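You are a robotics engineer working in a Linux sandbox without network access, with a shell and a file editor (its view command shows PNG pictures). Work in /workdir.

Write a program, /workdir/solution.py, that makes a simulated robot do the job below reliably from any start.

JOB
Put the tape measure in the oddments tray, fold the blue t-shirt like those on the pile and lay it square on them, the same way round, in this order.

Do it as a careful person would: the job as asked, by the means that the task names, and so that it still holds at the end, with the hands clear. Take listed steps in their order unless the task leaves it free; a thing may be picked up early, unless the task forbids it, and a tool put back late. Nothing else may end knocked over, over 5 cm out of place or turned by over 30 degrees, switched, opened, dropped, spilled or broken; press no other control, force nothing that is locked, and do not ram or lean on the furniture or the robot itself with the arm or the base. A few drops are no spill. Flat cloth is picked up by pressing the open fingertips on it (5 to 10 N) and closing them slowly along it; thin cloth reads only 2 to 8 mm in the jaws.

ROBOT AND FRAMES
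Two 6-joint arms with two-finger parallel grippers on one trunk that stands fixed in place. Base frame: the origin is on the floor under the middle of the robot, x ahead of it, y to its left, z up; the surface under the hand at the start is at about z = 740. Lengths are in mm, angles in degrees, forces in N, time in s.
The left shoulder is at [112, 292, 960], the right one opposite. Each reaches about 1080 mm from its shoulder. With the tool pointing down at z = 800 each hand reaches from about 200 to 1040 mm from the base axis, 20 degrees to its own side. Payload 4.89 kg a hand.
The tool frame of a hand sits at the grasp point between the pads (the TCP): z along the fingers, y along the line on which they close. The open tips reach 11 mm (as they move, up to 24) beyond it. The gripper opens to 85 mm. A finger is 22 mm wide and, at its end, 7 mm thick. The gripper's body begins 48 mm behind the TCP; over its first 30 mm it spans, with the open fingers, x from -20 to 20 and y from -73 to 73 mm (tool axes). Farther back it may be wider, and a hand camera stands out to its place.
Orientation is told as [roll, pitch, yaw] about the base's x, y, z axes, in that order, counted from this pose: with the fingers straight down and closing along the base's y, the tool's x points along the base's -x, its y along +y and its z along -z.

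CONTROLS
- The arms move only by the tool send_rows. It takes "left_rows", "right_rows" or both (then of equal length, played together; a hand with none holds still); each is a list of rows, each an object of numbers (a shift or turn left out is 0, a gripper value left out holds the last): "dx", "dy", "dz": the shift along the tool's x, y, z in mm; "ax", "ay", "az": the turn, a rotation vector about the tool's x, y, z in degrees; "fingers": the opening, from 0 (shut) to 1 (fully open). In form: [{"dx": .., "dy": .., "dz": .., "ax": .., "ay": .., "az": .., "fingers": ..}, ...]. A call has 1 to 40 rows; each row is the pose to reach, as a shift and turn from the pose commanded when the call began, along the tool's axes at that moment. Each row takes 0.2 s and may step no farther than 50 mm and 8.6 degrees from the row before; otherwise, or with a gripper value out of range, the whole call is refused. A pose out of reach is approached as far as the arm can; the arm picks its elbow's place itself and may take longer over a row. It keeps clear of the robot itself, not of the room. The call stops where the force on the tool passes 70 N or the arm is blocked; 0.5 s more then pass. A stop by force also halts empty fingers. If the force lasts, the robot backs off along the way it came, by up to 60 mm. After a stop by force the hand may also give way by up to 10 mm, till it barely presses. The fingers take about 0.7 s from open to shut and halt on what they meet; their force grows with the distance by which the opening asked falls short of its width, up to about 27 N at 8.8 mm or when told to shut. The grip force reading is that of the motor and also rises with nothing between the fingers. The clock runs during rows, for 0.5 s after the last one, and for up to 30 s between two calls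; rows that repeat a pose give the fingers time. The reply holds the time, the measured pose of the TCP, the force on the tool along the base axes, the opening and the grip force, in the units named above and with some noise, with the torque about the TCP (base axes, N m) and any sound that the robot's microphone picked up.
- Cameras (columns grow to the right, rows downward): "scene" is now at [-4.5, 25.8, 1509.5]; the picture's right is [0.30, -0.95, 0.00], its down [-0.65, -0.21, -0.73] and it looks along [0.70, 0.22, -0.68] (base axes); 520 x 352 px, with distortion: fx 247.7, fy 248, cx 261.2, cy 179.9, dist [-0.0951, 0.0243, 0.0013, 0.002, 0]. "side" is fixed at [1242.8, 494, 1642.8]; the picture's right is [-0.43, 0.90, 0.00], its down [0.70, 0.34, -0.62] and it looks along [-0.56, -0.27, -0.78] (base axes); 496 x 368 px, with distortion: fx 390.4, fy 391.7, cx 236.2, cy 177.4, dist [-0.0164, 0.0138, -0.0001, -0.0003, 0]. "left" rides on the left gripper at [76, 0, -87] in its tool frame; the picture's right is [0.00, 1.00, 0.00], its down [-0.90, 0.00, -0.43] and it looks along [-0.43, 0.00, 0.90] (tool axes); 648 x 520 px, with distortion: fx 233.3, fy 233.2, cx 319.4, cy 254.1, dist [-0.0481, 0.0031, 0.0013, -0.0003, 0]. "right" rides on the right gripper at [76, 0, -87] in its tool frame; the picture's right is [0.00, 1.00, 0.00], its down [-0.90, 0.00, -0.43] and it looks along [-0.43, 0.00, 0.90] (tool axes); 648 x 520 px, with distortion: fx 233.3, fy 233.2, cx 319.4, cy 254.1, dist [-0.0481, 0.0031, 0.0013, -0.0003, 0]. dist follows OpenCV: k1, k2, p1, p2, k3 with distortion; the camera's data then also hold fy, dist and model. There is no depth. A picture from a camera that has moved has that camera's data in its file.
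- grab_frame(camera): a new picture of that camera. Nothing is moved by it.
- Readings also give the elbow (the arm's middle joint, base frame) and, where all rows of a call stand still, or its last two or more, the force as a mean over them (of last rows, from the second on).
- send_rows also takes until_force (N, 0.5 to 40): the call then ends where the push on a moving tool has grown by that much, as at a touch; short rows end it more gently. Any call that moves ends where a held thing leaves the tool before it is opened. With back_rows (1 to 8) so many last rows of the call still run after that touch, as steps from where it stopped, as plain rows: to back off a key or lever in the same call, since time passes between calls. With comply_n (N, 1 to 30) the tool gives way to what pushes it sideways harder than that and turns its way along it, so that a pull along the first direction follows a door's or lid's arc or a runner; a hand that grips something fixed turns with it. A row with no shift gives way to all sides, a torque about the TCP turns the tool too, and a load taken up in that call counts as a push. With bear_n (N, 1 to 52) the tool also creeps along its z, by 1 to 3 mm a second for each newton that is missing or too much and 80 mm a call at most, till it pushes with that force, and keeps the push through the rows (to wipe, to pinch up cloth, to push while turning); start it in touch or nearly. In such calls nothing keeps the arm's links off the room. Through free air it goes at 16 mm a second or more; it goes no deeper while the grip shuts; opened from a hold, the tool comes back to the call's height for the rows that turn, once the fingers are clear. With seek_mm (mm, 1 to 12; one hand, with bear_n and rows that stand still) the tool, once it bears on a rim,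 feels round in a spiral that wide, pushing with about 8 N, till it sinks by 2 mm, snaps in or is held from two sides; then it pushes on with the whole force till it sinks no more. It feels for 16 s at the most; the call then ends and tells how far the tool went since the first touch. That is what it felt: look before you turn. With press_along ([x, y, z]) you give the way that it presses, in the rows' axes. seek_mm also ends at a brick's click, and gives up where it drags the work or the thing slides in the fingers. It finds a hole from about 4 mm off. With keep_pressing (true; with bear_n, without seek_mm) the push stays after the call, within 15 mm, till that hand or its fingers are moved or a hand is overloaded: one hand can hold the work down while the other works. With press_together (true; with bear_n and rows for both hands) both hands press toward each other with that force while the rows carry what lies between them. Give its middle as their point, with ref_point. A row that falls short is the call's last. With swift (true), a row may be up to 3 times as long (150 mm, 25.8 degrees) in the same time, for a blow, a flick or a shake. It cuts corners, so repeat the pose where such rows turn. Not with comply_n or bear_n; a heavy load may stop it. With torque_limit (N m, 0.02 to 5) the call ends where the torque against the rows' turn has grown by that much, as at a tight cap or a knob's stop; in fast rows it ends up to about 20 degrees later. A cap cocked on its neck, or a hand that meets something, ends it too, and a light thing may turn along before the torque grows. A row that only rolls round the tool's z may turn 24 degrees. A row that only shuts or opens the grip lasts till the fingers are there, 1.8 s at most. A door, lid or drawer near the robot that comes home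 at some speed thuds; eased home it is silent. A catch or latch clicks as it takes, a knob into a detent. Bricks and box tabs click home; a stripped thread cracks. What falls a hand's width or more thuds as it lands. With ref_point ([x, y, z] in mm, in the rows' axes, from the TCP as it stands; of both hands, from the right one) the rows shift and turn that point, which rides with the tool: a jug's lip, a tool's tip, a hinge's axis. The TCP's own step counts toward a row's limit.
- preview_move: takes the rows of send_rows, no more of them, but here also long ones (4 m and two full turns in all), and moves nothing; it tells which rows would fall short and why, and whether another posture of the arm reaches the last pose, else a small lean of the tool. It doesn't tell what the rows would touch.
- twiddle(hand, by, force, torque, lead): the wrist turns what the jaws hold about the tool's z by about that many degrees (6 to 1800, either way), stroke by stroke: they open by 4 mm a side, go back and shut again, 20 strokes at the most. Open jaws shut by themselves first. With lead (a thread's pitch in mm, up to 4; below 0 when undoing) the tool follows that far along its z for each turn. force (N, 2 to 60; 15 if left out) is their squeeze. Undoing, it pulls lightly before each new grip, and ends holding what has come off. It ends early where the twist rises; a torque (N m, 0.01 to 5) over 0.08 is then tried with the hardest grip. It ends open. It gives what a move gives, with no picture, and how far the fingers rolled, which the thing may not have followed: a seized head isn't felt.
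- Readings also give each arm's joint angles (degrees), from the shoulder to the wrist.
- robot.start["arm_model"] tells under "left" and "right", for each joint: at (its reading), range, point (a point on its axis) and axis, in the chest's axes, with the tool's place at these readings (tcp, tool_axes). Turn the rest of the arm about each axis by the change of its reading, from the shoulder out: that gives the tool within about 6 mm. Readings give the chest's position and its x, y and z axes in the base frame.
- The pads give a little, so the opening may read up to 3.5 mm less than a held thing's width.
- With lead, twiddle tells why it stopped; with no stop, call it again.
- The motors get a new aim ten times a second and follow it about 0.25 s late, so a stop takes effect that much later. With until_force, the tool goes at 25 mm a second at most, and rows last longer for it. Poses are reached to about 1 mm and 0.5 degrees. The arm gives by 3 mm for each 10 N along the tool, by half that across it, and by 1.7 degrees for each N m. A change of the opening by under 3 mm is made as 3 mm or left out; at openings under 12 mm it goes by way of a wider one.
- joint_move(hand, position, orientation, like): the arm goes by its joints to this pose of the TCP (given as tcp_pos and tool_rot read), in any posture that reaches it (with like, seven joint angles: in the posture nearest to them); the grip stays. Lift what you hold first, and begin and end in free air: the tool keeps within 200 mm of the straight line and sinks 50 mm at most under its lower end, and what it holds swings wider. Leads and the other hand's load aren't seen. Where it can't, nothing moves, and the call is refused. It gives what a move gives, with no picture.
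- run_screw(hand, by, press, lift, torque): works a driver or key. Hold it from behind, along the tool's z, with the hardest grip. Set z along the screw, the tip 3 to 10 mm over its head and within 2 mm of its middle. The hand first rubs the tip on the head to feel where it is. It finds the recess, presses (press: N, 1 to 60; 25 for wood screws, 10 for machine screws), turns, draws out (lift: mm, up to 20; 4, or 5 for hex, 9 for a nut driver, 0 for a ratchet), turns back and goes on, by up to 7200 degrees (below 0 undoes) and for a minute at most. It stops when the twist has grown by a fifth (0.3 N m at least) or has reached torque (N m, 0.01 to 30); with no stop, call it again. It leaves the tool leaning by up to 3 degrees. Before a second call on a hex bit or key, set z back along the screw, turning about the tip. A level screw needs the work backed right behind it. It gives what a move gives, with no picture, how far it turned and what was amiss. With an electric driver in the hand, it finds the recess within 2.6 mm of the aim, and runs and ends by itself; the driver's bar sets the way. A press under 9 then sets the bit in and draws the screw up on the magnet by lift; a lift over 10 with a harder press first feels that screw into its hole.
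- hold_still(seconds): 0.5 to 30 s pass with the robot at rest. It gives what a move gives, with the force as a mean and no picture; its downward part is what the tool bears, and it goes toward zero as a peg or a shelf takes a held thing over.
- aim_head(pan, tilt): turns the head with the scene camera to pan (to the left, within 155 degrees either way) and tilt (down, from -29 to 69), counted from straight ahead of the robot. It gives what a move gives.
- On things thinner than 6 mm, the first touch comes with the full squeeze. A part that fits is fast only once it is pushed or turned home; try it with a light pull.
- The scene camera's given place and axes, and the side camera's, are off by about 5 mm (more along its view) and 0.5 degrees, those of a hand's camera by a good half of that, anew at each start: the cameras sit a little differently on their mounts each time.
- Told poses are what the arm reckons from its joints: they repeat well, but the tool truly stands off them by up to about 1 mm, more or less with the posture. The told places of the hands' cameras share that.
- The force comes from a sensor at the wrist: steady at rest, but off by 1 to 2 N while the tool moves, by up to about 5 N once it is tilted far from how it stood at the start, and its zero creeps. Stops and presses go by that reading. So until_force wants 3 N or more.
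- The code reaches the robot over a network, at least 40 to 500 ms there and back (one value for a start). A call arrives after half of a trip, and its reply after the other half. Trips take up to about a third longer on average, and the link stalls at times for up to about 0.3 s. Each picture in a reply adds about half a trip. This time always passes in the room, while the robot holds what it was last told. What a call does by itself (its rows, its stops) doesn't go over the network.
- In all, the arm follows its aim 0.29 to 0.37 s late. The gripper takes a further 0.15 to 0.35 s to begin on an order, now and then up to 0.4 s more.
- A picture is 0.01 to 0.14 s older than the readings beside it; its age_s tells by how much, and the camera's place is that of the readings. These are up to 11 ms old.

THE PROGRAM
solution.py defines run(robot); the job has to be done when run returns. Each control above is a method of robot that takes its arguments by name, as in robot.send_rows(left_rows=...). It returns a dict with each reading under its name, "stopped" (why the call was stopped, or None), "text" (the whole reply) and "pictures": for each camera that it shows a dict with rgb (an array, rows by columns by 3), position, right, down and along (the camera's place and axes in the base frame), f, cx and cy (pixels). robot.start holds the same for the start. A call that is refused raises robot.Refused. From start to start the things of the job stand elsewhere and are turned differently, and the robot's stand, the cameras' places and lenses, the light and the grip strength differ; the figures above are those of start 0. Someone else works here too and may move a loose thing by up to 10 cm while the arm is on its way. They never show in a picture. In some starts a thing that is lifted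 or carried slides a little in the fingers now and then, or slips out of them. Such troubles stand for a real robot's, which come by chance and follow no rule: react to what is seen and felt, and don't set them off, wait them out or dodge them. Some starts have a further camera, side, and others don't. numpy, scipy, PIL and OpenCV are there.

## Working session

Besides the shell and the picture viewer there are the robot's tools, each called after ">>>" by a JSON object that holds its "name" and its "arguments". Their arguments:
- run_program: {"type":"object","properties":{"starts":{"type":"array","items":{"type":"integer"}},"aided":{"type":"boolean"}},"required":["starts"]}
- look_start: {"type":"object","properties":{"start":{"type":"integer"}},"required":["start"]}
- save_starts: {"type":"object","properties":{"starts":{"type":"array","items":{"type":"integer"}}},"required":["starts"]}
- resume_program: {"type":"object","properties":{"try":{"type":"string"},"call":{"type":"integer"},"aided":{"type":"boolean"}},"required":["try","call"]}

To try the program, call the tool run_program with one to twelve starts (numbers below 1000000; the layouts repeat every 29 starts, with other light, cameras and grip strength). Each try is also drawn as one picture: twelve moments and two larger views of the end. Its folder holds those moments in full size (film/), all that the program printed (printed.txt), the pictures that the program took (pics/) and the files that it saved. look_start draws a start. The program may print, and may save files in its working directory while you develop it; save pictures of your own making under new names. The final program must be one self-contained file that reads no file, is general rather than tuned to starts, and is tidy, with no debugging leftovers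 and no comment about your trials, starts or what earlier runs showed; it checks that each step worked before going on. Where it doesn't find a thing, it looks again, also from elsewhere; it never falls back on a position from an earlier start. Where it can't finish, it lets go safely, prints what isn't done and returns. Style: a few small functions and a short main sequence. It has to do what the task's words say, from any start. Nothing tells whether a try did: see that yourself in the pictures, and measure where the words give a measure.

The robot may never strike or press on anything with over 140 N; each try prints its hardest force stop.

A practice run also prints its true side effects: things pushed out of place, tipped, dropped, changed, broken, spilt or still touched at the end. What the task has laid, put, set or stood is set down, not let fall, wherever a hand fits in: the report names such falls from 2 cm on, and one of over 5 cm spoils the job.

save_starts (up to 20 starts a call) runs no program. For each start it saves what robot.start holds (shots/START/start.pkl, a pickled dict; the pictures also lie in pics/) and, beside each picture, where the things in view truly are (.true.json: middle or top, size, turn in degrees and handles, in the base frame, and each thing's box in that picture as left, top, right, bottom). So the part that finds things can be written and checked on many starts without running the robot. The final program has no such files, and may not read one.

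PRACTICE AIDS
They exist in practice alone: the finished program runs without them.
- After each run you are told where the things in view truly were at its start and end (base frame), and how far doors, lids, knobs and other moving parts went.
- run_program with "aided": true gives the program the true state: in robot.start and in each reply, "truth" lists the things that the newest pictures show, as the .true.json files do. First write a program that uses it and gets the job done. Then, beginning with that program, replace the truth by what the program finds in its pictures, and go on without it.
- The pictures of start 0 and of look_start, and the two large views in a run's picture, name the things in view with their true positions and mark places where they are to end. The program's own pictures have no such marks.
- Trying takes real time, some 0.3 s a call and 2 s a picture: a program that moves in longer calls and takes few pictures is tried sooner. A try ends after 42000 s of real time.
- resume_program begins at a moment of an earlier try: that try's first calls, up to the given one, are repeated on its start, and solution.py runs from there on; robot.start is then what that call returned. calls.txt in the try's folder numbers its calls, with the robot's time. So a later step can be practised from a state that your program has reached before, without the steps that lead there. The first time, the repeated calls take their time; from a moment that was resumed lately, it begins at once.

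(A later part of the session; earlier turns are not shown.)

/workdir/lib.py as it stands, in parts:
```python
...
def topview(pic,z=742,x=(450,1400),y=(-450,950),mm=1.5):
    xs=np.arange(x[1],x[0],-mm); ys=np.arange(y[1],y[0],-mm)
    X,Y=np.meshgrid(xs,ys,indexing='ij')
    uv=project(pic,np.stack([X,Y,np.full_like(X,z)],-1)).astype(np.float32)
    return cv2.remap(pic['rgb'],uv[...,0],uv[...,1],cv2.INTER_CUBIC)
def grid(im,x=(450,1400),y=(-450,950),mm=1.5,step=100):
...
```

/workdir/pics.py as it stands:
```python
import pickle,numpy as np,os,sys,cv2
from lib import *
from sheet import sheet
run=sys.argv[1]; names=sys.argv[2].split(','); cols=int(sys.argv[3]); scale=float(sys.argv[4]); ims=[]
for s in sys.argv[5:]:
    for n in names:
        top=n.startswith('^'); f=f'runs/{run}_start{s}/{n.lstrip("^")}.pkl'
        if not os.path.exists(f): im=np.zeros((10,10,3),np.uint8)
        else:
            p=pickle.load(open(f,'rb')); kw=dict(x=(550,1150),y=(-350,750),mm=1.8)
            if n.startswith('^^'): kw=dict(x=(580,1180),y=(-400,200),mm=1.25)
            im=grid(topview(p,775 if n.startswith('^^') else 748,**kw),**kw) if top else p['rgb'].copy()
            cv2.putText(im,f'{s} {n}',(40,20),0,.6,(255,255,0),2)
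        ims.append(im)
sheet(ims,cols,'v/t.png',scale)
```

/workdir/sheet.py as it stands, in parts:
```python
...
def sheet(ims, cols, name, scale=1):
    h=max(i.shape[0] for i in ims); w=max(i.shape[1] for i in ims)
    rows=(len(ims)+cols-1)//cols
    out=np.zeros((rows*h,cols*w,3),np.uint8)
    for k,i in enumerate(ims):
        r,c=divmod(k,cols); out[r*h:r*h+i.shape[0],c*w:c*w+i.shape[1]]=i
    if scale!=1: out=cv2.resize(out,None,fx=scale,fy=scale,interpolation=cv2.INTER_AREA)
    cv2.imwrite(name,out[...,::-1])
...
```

View /workdir/start0/pics/000_side.png

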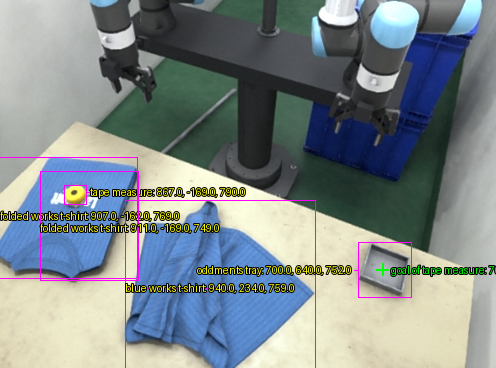

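View /workdir/start0/pics/000_scene.png

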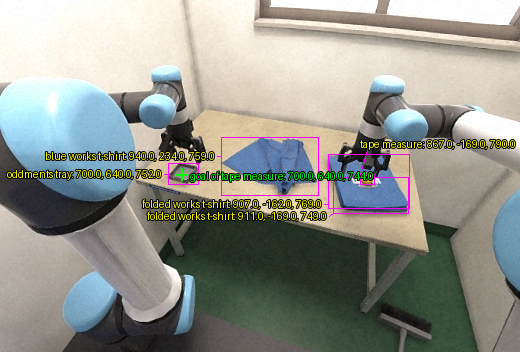

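```bash
cd /workdir; ls runs; cat shots/0/pics/000_side.true.json; cat arms.py; cat fake.py; cat sheet.py
```

```text
003_start0
004_start1
004_start5
005_start0
005_start1
005_start11
005_start14
005_start18
005_start2
005_start3
005_start4
005_start5
005_start7
005_start8
005_start9
006_start0
006_start1
006_start11
006_start14
006_start18
006_start2
006_start3
006_start4
006_start5
006_start7
006_start8
006_start9
{"time_s": 0.0, "things": [{"name": "tape measure", "centre": [867.0, -169.0, 790.0], "size": [54.0, 54.0, 22.0], "yaw": -124.0, "tilt": 0, "foot_top_z": [779.0, 801.0], "box": [64, 185, 86, 204]}, {"name": "oddments tray", "top": [700.0, 640.0, 744.0], "size": [88.0, 88.0], "yaw": -90.0}, {"name": "blue works t-shirt", "centre": [940.0, 234.0, 759.0], "corners": [[1083.0, 390.0, 744.0], [830.0, 503.0, 742.0], [713.0, 151.0, 762.0], [952.0, 81.0, 741.0]], "top_z": 804.0, "own_corners": [[830.0, 503.0, 742.0], [837.0, 32.0, 742.0], [1053.0, 230.0, 775.0], [1056.0, 219.0, 769.0]], "lies_open": 0.34, "neck": [709.0, 161.0, 757.0], "box": [125, 200, 315, 373]}, {"name": "oddments tray", "centre": [700.0, 640.0, 752.0], "size": [100.0, 100.0, 25.0], "yaw": -90.0, "tilt": 0, "foot_top_z": [740.0, 765.0], "box": [358, 242, 411, 297]}, {"name": "folded works t-shirt", "centre": [907.0, -162.0, 769.0], "size": [286.0, 372.0, 20.0], "yaw": -72.0, "tilt": 0, "foot_top_z": [760.0, 779.0], "box": [-5, 157, 137, 278]}, {"name": "folded works t-shirt", "centre": [911.0, -169.0, 749.0], "size": [286.0, 372.0, 20.0], "yaw": -75.0, "tilt": 0, "foot_top_z": [736.0, 762.0], "box": [40, 171, 138, 280]}]}"""offline capsule model of both arms"""
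import numpy as np
from lib import BASE, unit, tool, TIP, slack, heading
def capsules(h,p,R,gap=30):
    side=1 if h=='left' else -1; B=BASE[h]; z=R[:,2]; p=np.asarray(p,float)
    W=p-242*z; d=W-B
    a=np.arctan2(d[1],d[0])+side*np.arcsin(min(1,134/np.hypot(d[0],d[1])))
    out=np.array([np.cos(a),np.sin(a),0]); n=np.array([-out[1],out[0],0]); inn=-side*n
    w=unit(np.cross(z,n)); K=W-100*w; K0=K-127*inn
    r,hz=(K-B)@out,(K-B)[2]; D=min(np.hypot(r,hz),816.9)
    el=np.arctan2(hz,r)+np.arccos((425**2+D*D-392**2)/(2*425*D))
    E=B+425*(np.cos(el)*out+[0,0,np.sin(el)])
    y=R[:,1]; cam=p+76*R[:,0]-87*z
    return dict(upper=(B+138*inn,E+138*inn,55),elbow=(E+145*inn,E-10*inn,58),fore=(E+7*inn,K0,42),w1=(K0-20*inn,K,42),w2=(K-25*w,W,42),w3=(W-25*z,p-150*z,42),body=(p-150*z,p-85*z,42),
        link=(p-62*z-48*y,p-62*z+48*y,22),f1=(p-45*z+(gap/2+8)*y,p+14*z+(gap/2+4)*y,12),f2=(p-45*z-(gap/2+8)*y,p+14*z-(gap/2+4)*y,12),cam=(cam,cam-30*z,22))
T=np.linspace(0,1,14)[:,None]
def pts(c):
    P=np.concatenate([a+(b-a)*T for a,b,r in c.values()]); r=np.repeat([v[2] for v in c.values()],len(T)); return P,r,np.repeat(list(c),len(T))
def clearance(l,r):
    P,a,na=pts(capsules('left',*l)); Q,b,nb=pts(capsules('right',*r))
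    D=np.linalg.norm(P[:,None]-Q[None],axis=2)-a[:,None]-b[None]; i,j=np.unravel_index(D.argmin(),D.shape)
    return round(D.min()),str(na[i]),str(nb[j])
def lowest(h,p,R):
    c=capsules(h,p,R); return min((round(min(a[2],b[2])-r),k) for k,(a,b,r) in c.items() if k[0]!='f' or k=='fore')
def at(tip,R): return np.array(tip,float)-TIP*R[:,2],R
if __name__=='__main__':
    from scipy.spatial.transform import Rotation as Rot
    from lib import DOWN
    E=lambda *e: Rot.from_euler('xyz',e,degrees=True).as_matrix()@DOWN
    print(clearance(([626.6,225.7,930.4],E(-1.6,-4.2,.9)),([653.5,128,1041.3],E(.3,-17.9,-.3))))
    print(clearance(([644,236,888],E(.3,-1.4,-13)),([653.5,128,1041.3],E(.3,-17.9,-.3))))
    print(capsules('left',[537.8,469.2,999.5],tool())['elbow'])
    print('B simultaneous: left H_r, right S_r')
    for ll,lr in ((0,30),(20,30),(25,35)): print(ll,lr,clearance(at([625,125,745],tool(0,ll,-70)),at([940,110,745],tool(0,lr,30))),slack('right',*at([940,110,745],tool(0,lr,30))))
    print('A simultaneous: left S_r, right H_r')
    for ll,lr in ((10,0),(20,20),(25,25)): print(ll,lr,clearance(at([945,110,745],tool(0,ll,-20)),at([625,125,745],tool(0,lr,90))),slack('left',*at([945,110,745],tool(0,ll,-20))))
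    print('B strip: left far, right near')
    for y in (280,380):
      for ll,lr in ((0,25),(15,30)): print(y,ll,lr,clearance(at([905,y,750],tool(-90,ll,-40)),at([655,y,750],tool(-90,lr,55))),slack('right',*at([655,y,750],tool(-90,lr,55))))
"""kinematic stand-in for the robot, to catch slips in the code before a slow try"""
import pickle, json, glob, sys, os, numpy as np
from scipy.spatial.transform import Rotation as Rot
import arms, traceback
from lib import DOWN, slack
class Refused(Exception): pass
class Fake:
    Refused=Refused
    def __init__(s,n):
        s.start=pickle.load(open(f'/workdir/shots/{n}/start.pkl','rb'))
        s.start['truth']=[t for f in glob.glob(f'/workdir/shots/{n}/pics/*.true.json') for t in json.load(open(f))['things']]
        s.start['truth']+=[dict(name='folded works t-shirt',centre=[850,-150,760],yaw=-90)]; s.start['truth']+=[dict(name='oddments tray',centre=[700,690,750])]; s.r=dict(s.start); s.t=0; s.n=n; s.k=0
    def send_rows(s,**k):
        r=dict(s.r); n=0; tr={}
        for h in ('left','right'):
            rows=k.get(h+'_rows')
            if not rows: continue
            assert 1<=len(rows)<=40; assert n in (0,len(rows)); n=len(rows)
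            p0=np.array(r[h+'_tcp_pos']); R0=Rot.from_euler('xyz',r[h+'_tool_rot'],degrees=True).as_matrix()@DOWN; p,R=p0,R0
            for w in rows:
                q=p0+R0@[w.get(a,0) for a in('dx','dy','dz')]; Q=R0@Rot.from_rotvec([w.get(a,0) for a in('ax','ay','az')],degrees=True).as_matrix()
                m=3 if k.get('swift') else 1
                assert np.linalg.norm(q-p)<=50*m,('step',np.linalg.norm(q-p)); assert np.degrees(Rot.from_matrix(R.T@Q).magnitude())<=8.6*m
                p,R=q,Q; tr.setdefault(h,[]).append((p,R))
                if 'fingers' in w: assert 0<=w['fingers']<=1; r[h+'_finger_gap']=max(4.4,85*w['fingers'])
            r[h+'_tcp_pos']=list(map(float,p.round(1))); r[h+'_tool_rot']=list(map(float,Rot.from_matrix(R@DOWN).as_euler('xyz',degrees=True).round(1)))
        s.k+=1; now={h:(np.array(r[h+'_tcp_pos']),Rot.from_euler('xyz',r[h+'_tool_rot'],degrees=True).as_matrix()@DOWN) for h in('left','right')}
        c=min(arms.clearance(*[tr[h][i] if h in tr else now[h] for h in('left','right')]) for i in range(n)); sl=min((round(slack(h,*w)),h) for h in tr for w in tr[h]); lo=min(arms.lowest(h,*w) for h in tr for w in tr[h])
        if c[0]<35 or sl[0]<3 or lo[0]<785: print('  start',s.n,'call',s.k,'line',[f.lineno for f in traceback.extract_stack() if f.name=='run'],'clear',c,'slack',sl,'low',lo)
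        s.t+=n*.2+.7; r['t']=s.t; s.r=r; return r
    def grab_frame(s,camera):
        s.t+=.2; r=dict(s.r); name=sys._getframe(1).f_locals.get('name') or ''
        name={'tape_left':'s_right','tape_right':'s_right','i_left':'c_left'}.get(name,name); f=f'/workdir/runs/005_start{s.n if name[:2]=="s_" else 7}/{name}.pkl'
        if os.path.exists(f): p=pickle.load(open(f,'rb')); r['pictures']={camera:p}; r['truth']=p['truth']
        return r
    def aim_head(s,**k): s.t+=1; return dict(s.r)
    def hold_still(s,seconds): s.t+=seconds; return dict(s.r)
if __name__=='__main__':
    import solution; os.makedirs('/tmp/fk',exist_ok=True); os.chdir('/tmp/fk')
    for n in sys.argv[1:]: f=Fake(int(n)); solution.run(f); print(n,'t',round(f.t))
import pickle, json, sys, numpy as np, cv2
def sheet(ims, cols, name, scale=1):
    h=max(i.shape[0] for i in ims); w=max(i.shape[1] for i in ims)
    rows=(len(ims)+cols-1)//cols
    out=np.zeros((rows*h,cols*w,3),np.uint8)
    for k,i in enumerate(ims):
        r,c=divmod(k,cols); out[r*h:r*h+i.shape[0],c*w:c*w+i.shape[1]]=i
    if scale!=1: out=cv2.resize(out,None,fx=scale,fy=scale,interpolation=cv2.INTER_AREA)
    cv2.imwrite(name,out[...,::-1])
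if __name__=='__main__':
    import glob
    for s in range(32):
        d=pickle.load(open(f'shots/{s}/start.pkl','rb'))
        T={}
        for f in glob.glob(f'shots/{s}/pics/*.true.json'):
            for t in json.load(open(f))['things']:
                T[(t['name'],tuple(t.get('centre',t.get('top'))))]=t
        print(s, d['left_tcp_pos'], d['right_tcp_pos'], d['head pan, tilt'], {k:v['rgb'].shape[:2]+(v['f'],) for k,v in d['pictures'].items()})
        for k,t in T.items():
            if 'top' in t: continue
            print('    ', {a:b for a,b in t.items() if a not in('box','tilt','corners')})
```

```bash
cd /workdir; ls runs/006_start2 runs/005_start7; python3 pics.py 006 c,f,g,i,k,l,m,f_scene,k_scene 3 1 2
```

```text
runs/005_start7:
b.pkl
c.pkl
c_left.pkl
c_right.pkl
calls.txt
d.pkl
d_right.pkl
e_right.pkl
f.pkl
f_scene.pkl
film
film.png
g.pkl
h.pkl
i.pkl
i_left.pkl
i_right.pkl
log.txt
pics
printed.txt
s_left.pkl
s_right.pkl
solution.py

runs/006_start2:
b.pkl
c.pkl
c_left.pkl
c_right.pkl
calls.txt
e_right.pkl
f.pkl
f_scene.pkl
film
film.png
g.pkl
i.pkl
i_left.pkl
i_right.pkl
j_scene.pkl
k.pkl
k_scene.pkl
l.pkl
log.txt
m.pkl
m_left.pkl
m_right.pkl
pics
printed.txt
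s_left.pkl
s_right.pkl
solution.py
t_left.pkl
t_right.pkl
tape_left.pkl
```

View /workdir/v/t.png

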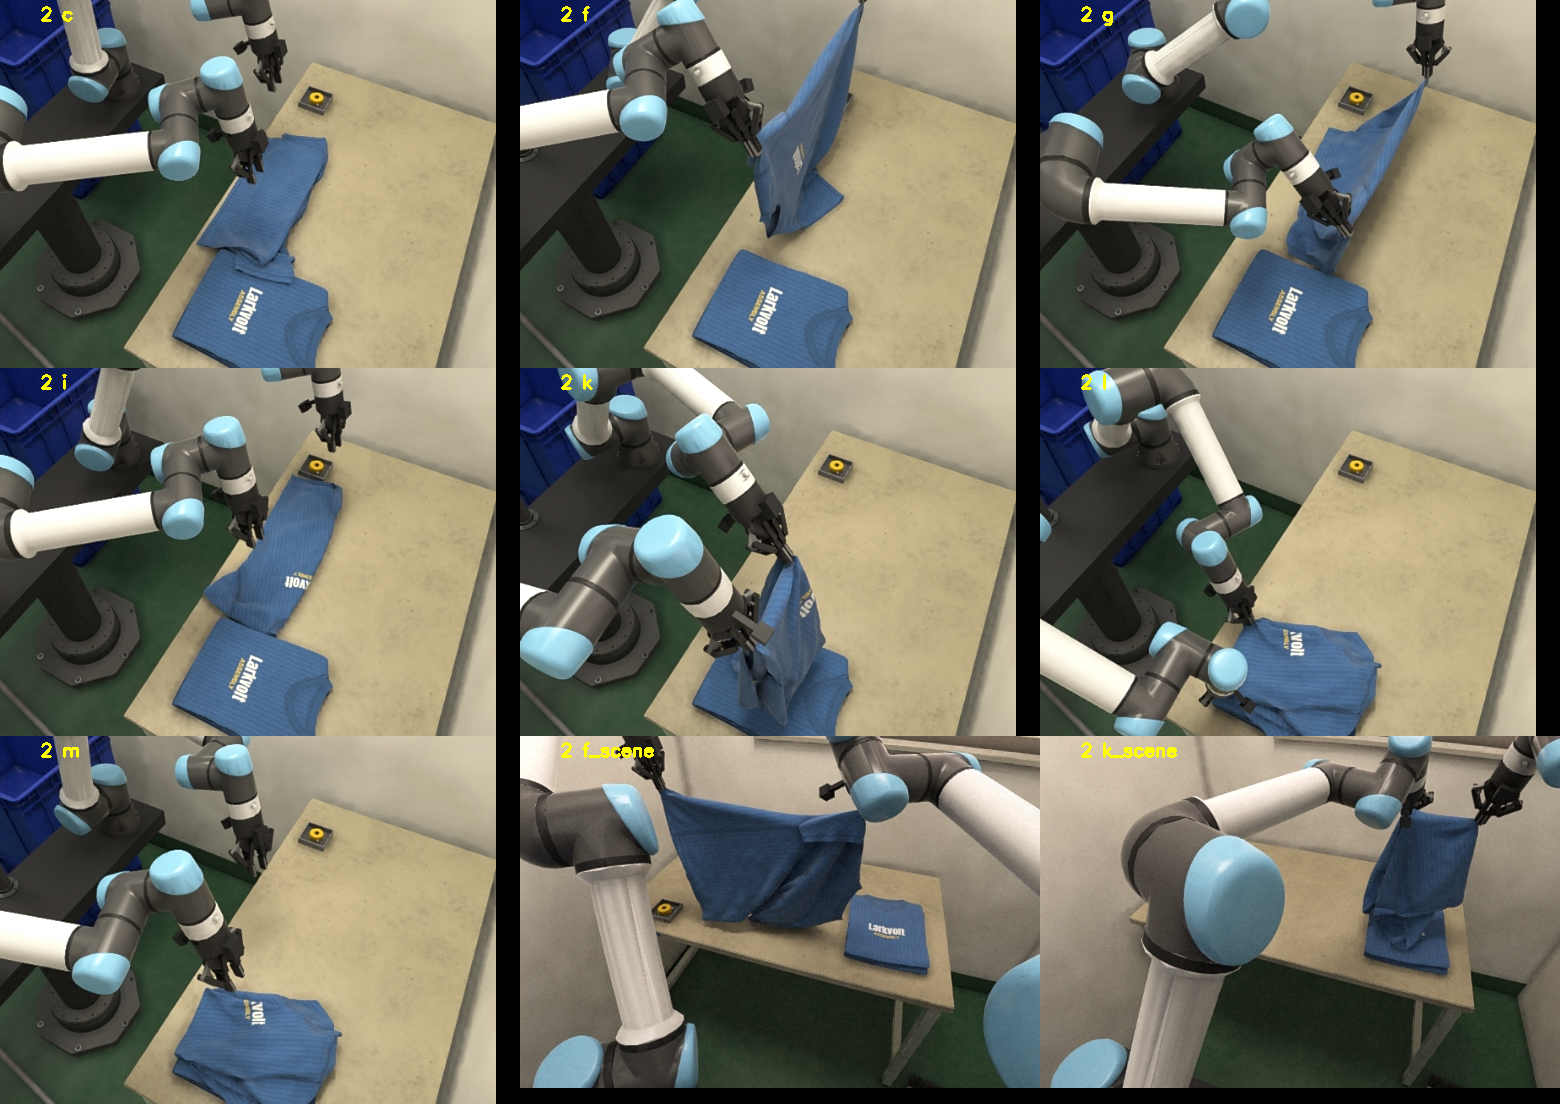

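```bash
cd /workdir; python3 pics.py 005 b,c,c_left,c_right,d,f 3 1 7; ls runs/003_start0 runs/004_start1 runs/004_start5; cat runs/005_start7/log.txt | cut -c1-330
```

```text
runs/003_start0:
a_left.pkl
a_right.pkl
b_left.pkl
b_right.pkl
c_side.pkl
calls.txt
d_scene.pkl
d_side.pkl
e_scene.pkl
e_side.pkl
film
film.png
p_left.pkl
p_right.pkl
pics
printed.txt
solution.py
t_left.pkl
t_right.pkl

runs/004_start1:
a.pkl
b.pkl
c.pkl
c_right.pkl
calls.txt
d_right.pkl
e_right.pkl
f.pkl
f_scene.pkl
film
film.png
g.pkl
g_scene.pkl
h.pkl
h_scene.pkl
i.pkl
i_left.pkl
i_right.pkl
pics
printed.txt
solution.py

runs/004_start5:
a.pkl
b.pkl
c.pkl
c_right.pkl
calls.txt
d_right.pkl
e_right.pkl
f.pkl
f_scene.pkl
film
film.png
g.pkl
g_scene.pkl
h.pkl
h_scene.pkl
i.pkl
i_left.pkl
i_right.pkl
pics
printed.txt
solution.py
variant 6
edge 604.0
pinch t=19.0 None l [852.7, 516.9, 767.6] [0.0, -0.3, -35.4] F[-1.3, -0.7, 6.5] gap 4.8 g6.0 | r [748.9, 121.4, 766.3] [0.1, -0.3, 8.7] F[0.2, 1.4, 5.3] gap 2.5 g20.7
hang t=24.2 None l [662.0, 475.0, 1438.0] [0.7, -59.6, -0.7] F[0.6, 0.7, -0.6] gap 4.4 g5.0 | r [664.9, 32.2, 1438.2] [-0.6, -59.6, 0.7] F[-2.1, 1.4, 0.4] gap 2.5 g20.8
  short of reach right -1
laid t=27.6 None l [650.4, 477.0, 1151.7] [-0.3, -60.5, 0.2] F[0.2, -0.6, 0.5] gap 4.4 g5.6 | r [649.0, 33.7, 1152.7] [0.6, -60.4, -0.5] F[-2.2, 1.5, 1.7] gap 2.5 g21.2
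    b {'own_corners': [[672.0, 486.0, 1119.0], [671.0, 29.0, 1122.0], [856.0, 8.0, 741.0], [843.0, 496.0, 741.0]], 'neck': [966.0, 257.0, 743.0], 'top_z': 1159.0, 'lies_open': 0.45, 'corners': [[871.0, -37.0, 743.0], [899.0, 521.0, 743.0], [656.0, 478.0, 1134.0], [653.0, 34.0, 1136.0]]}
down t=33.7 None l [616.9, 477.2, 777.5] [0.2, -16.7, 0.0] F[0.9, 0.1, 1.2] gap 34.4 g0.0 | r [616.7, 33.5, 777.4] [-0.2, -16.7, 0.0] F[0.2, 0.5, 0.9] gap 34.4 g0.0
    c {'own_corners': [[612.0, 495.0, 742.0], [620.0, 40.0, 742.0], [855.0, 8.0, 741.0], [841.0, 497.0, 741.0]], 'neck': [966.0, 257.0, 744.0], 'top_z': 797.0, 'lies_open': 0.51, 'corners': [[870.0, -38.0, 743.0], [889.0, 530.0, 743.0], [612.0, 495.0, 742.0], [615.0, 29.0, 742.0]]}
pinch t=40.8 None l [621.7, 227.8, 929.0] [-0.8, -4.0, 0.6] F[-0.1, 2.1, 1.4] gap 34.4 g0.1 | r [652.9, 128.2, 1042.0] [0.1, -17.9, 0.0] F[-0.1, -1.9, -0.6] gap 34.0 g0.1
H t=42.5 None l [621.7, 228.3, 928.2] [-0.8, -4.0, 0.5] F[-0.3, 1.0, 1.6] gap 0.0 g15.1 | r [652.8, 128.3, 1042.2] [0.1, -17.9, -0.1] F[0.2, -1.1, 0.0] gap 34.0 g0.1
    d {'own_corners': [[612.0, 495.0, 742.0], [620.0, 40.0, 742.0], [855.0, 8.0, 741.0], [841.0, 497.0, 741.0]], 'neck': [966.0, 257.0, 744.0], 'top_z': 797.0, 'lies_open': 0.51, 'corners': [[870.0, -38.0, 743.0], [889.0, 530.0, 743.0], [612.0, 495.0, 742.0], [615.0, 29.0, 742.0]]}
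S [934. 117. 745.]
pinch t=49.8 None l [621.6, 228.1, 928.0] [-0.3, -3.9, 0.5] F[0.0, -0.3, 0.5] gap 0.0 g15.0 | r [924.8, 118.1, 768.4] [0.0, -32.0, -0.1] F[-1.0, 0.3, 6.3] gap 3.2 g20.3
line t=54.6 None l [626.9, 557.9, 1378.7] [44.8, 0.3, -89.7] F[0.2, 1.3, 0.0] gap 0.0 g15.1 | r [627.5, -32.2, 1373.7] [45.0, -0.1, -89.8] F[-1.5, -0.1, 0.4] gap 2.9 g20.9
taut t=58.5 None l [626.9, 557.9, 1378.5] [44.9, 0.3, -89.6] F[0.2, 1.3, 0.3] gap 0.0 g15.0 | r [626.9, -101.9, 1373.6] [45.1, -0.2, -89.8] F[-1.1, 0.3, 0.6] gap 2.9 g20.8
span 655.0070718485496
    f {'own_corners': [[716.0, 124.0, 742.0], [606.0, -84.0, 745.0], [668.0, -119.0, 1152.0], [714.0, -115.0, 868.0]], 'neck': [662.0, -156.0, 1231.0], 'top_z': 1364.0, 'lies_open': 0.13, 'corners': [[730.0, -102.0, 900.0], [716.0, 124.0, 742.0], [545.0, 23.0, 737.0], [653.0, -188.0, 1165.0]]}
half t=63.3 None l [916.6, 558.4, 1049.4] [9.5, -0.2, -90.2] F[-0.2, -0.4, 0.2] gap 0.0 g15.2 | r [912.5, -94.3, 1049.0] [16.3, 0.3, -90.3] F[-0.6, 0.1, 0.8] gap 2.5 g21.3
    g {'own_corners': [[712.0, 125.0, 742.0], [596.0, -94.0, 738.0], [897.0, -68.0, 824.0], [733.0, -119.0, 780.0]], 'neck': [944.0, -95.0, 881.0], 'top_z': 1040.0, 'lies_open': 0.2, 'corners': [[967.0, -80.0, 971.0], [712.0, 125.0, 742.0], [545.0, -58.0, 738.0], [843.0, -147.0, 790.0]]}
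strip t=67.3 None l [634.5, 560.8, 782.4] [10.0, -0.1, -90.2] F[0.6, -0.2, 0.4] gap 0.0 g15.0 | r [635.8, -96.0, 821.6] [10.2, -0.2, -89.8] F[0.7, -0.3, 1.5] gap 2.5 g20.6
    h {'own_corners': [[695.0, 127.0, 742.0], [593.0, -92.0, 729.0], [817.0, -81.0, 844.0], [726.0, -118.0, 780.0]], 'neck': [772.0, -108.0, 832.0], 'top_z': 855.0, 'lies_open': 0.18, 'corners': [[865.0, -89.0, 823.0], [695.0, 127.0, 742.0], [537.0, -60.0, 722.0], [638.0, -158.0, 770.0]]}
off t=72.7 None l [673.4, 449.2, 1072.2] [5.5, -14.1, -20.6] F[-0.4, 0.3, 0.7] gap 26.0 g0.1 | r [673.7, 49.0, 1073.4] [5.4, -13.9, -20.6] F[-0.5, -0.3, 0.0] gap 25.3 g0.0
    i {'own_corners': [[695.0, 127.0, 742.0], [593.0, -92.0, 729.0], [824.0, -80.0, 838.0], [726.0, -118.0, 780.0]], 'neck': [780.0, -107.0, 830.0], 'top_z': 850.0, 'lies_open': 0.18, 'corners': [[871.0, -89.0, 812.0], [695.0, 127.0, 742.0], [537.0, -59.0, 725.0], [838.0, -170.0, 790.0]]}
```

View /workdir/v/t.png

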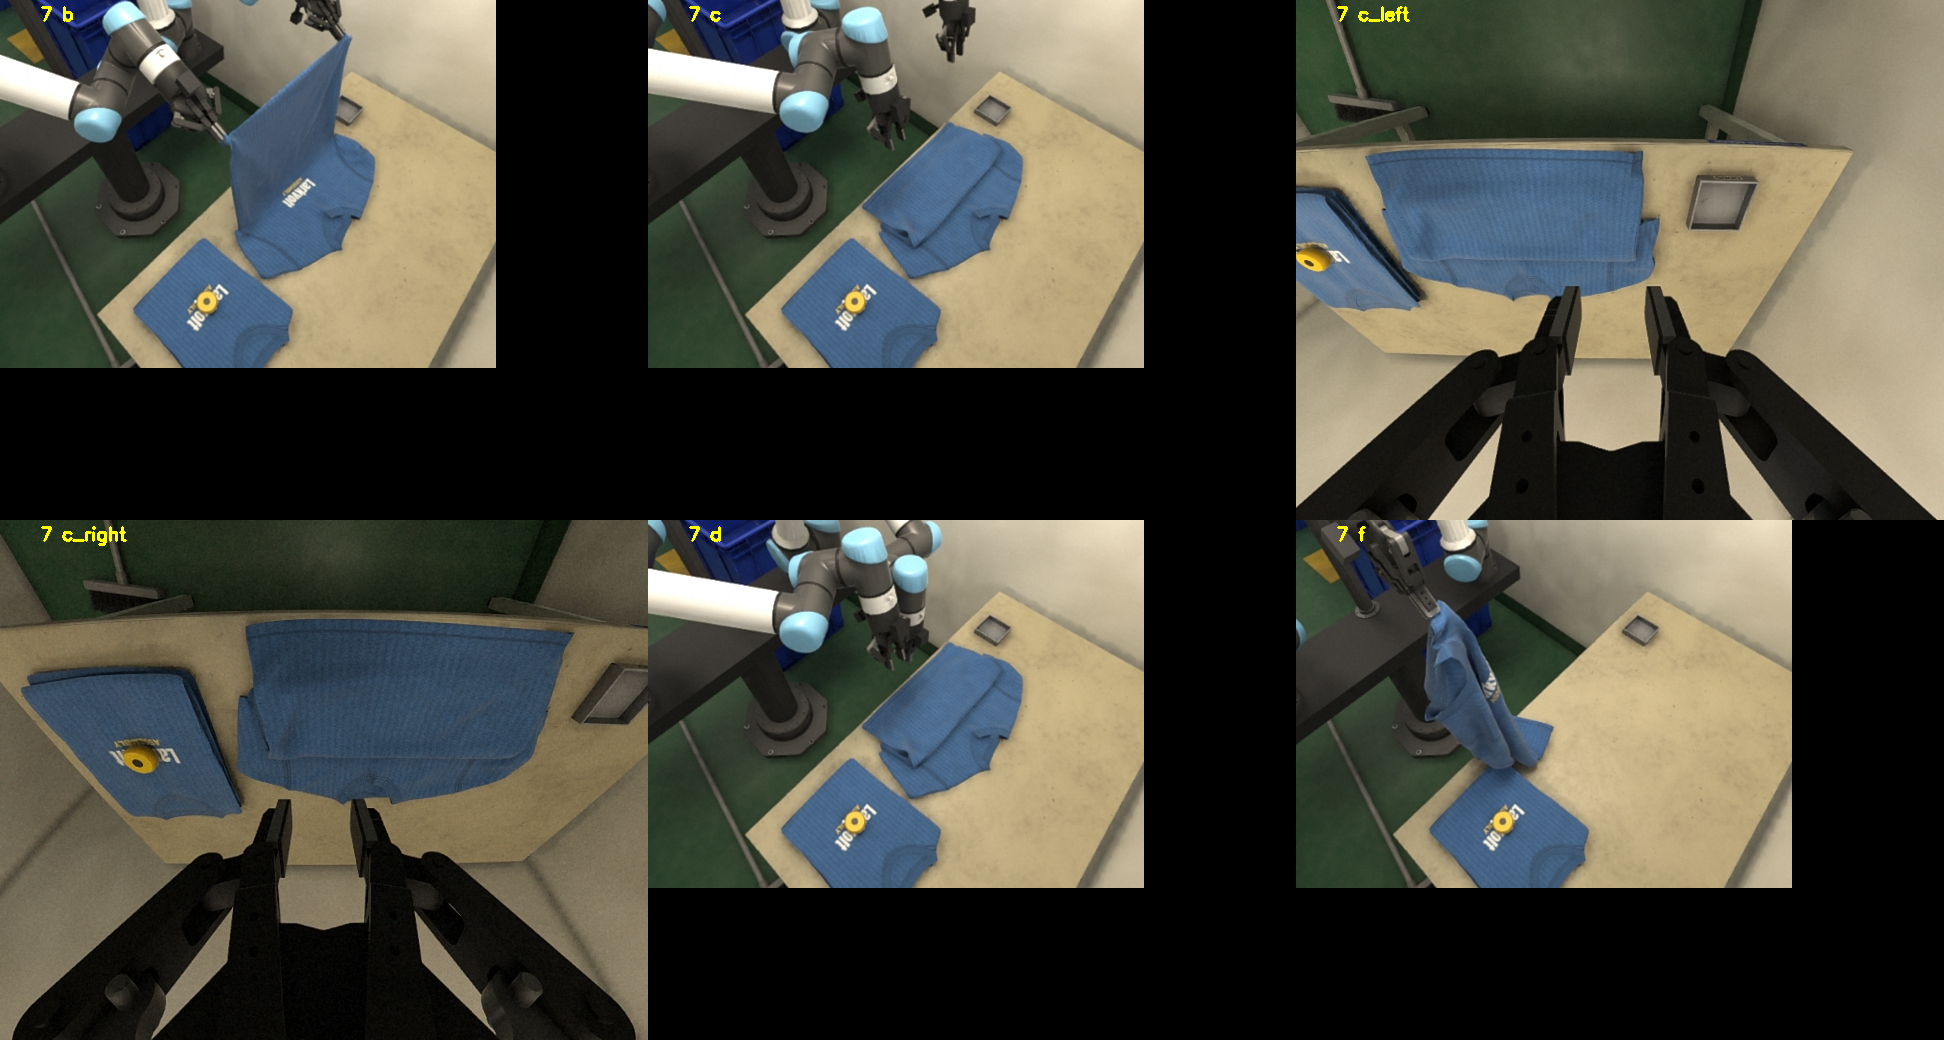

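```bash
cd /workdir; cat > tmp1.py <<'E'
import pickle,cv2,numpy as np
from lib import *
from sheet import sheet
L=lambda f: pickle.load(open(f,'rb'))
kw=dict(x=(580,1050),y=(-120,620),mm=.8)
a=grid(topview(L('runs/005_start7/b.pkl'),743,**kw),**kw,step=50)
b=grid(topview(L('runs/005_start7/c.pkl'),743,**kw),**kw,step=50)
c=cv2.resize(L('runs/003_start0/d_scene.pkl')['rgb'],None,fx=1.75,fy=1.75,interpolation=cv2.INTER_CUBIC)
d=cv2.resize(L('runs/003_start0/d_side.pkl')['rgb'],None,fx=1.65,fy=1.65,interpolation=cv2.INTER_CUBIC)
sheet([a,b,c,d],2,'v/t.png')
E
python3 tmp1.py
```

```text
(no output)
```

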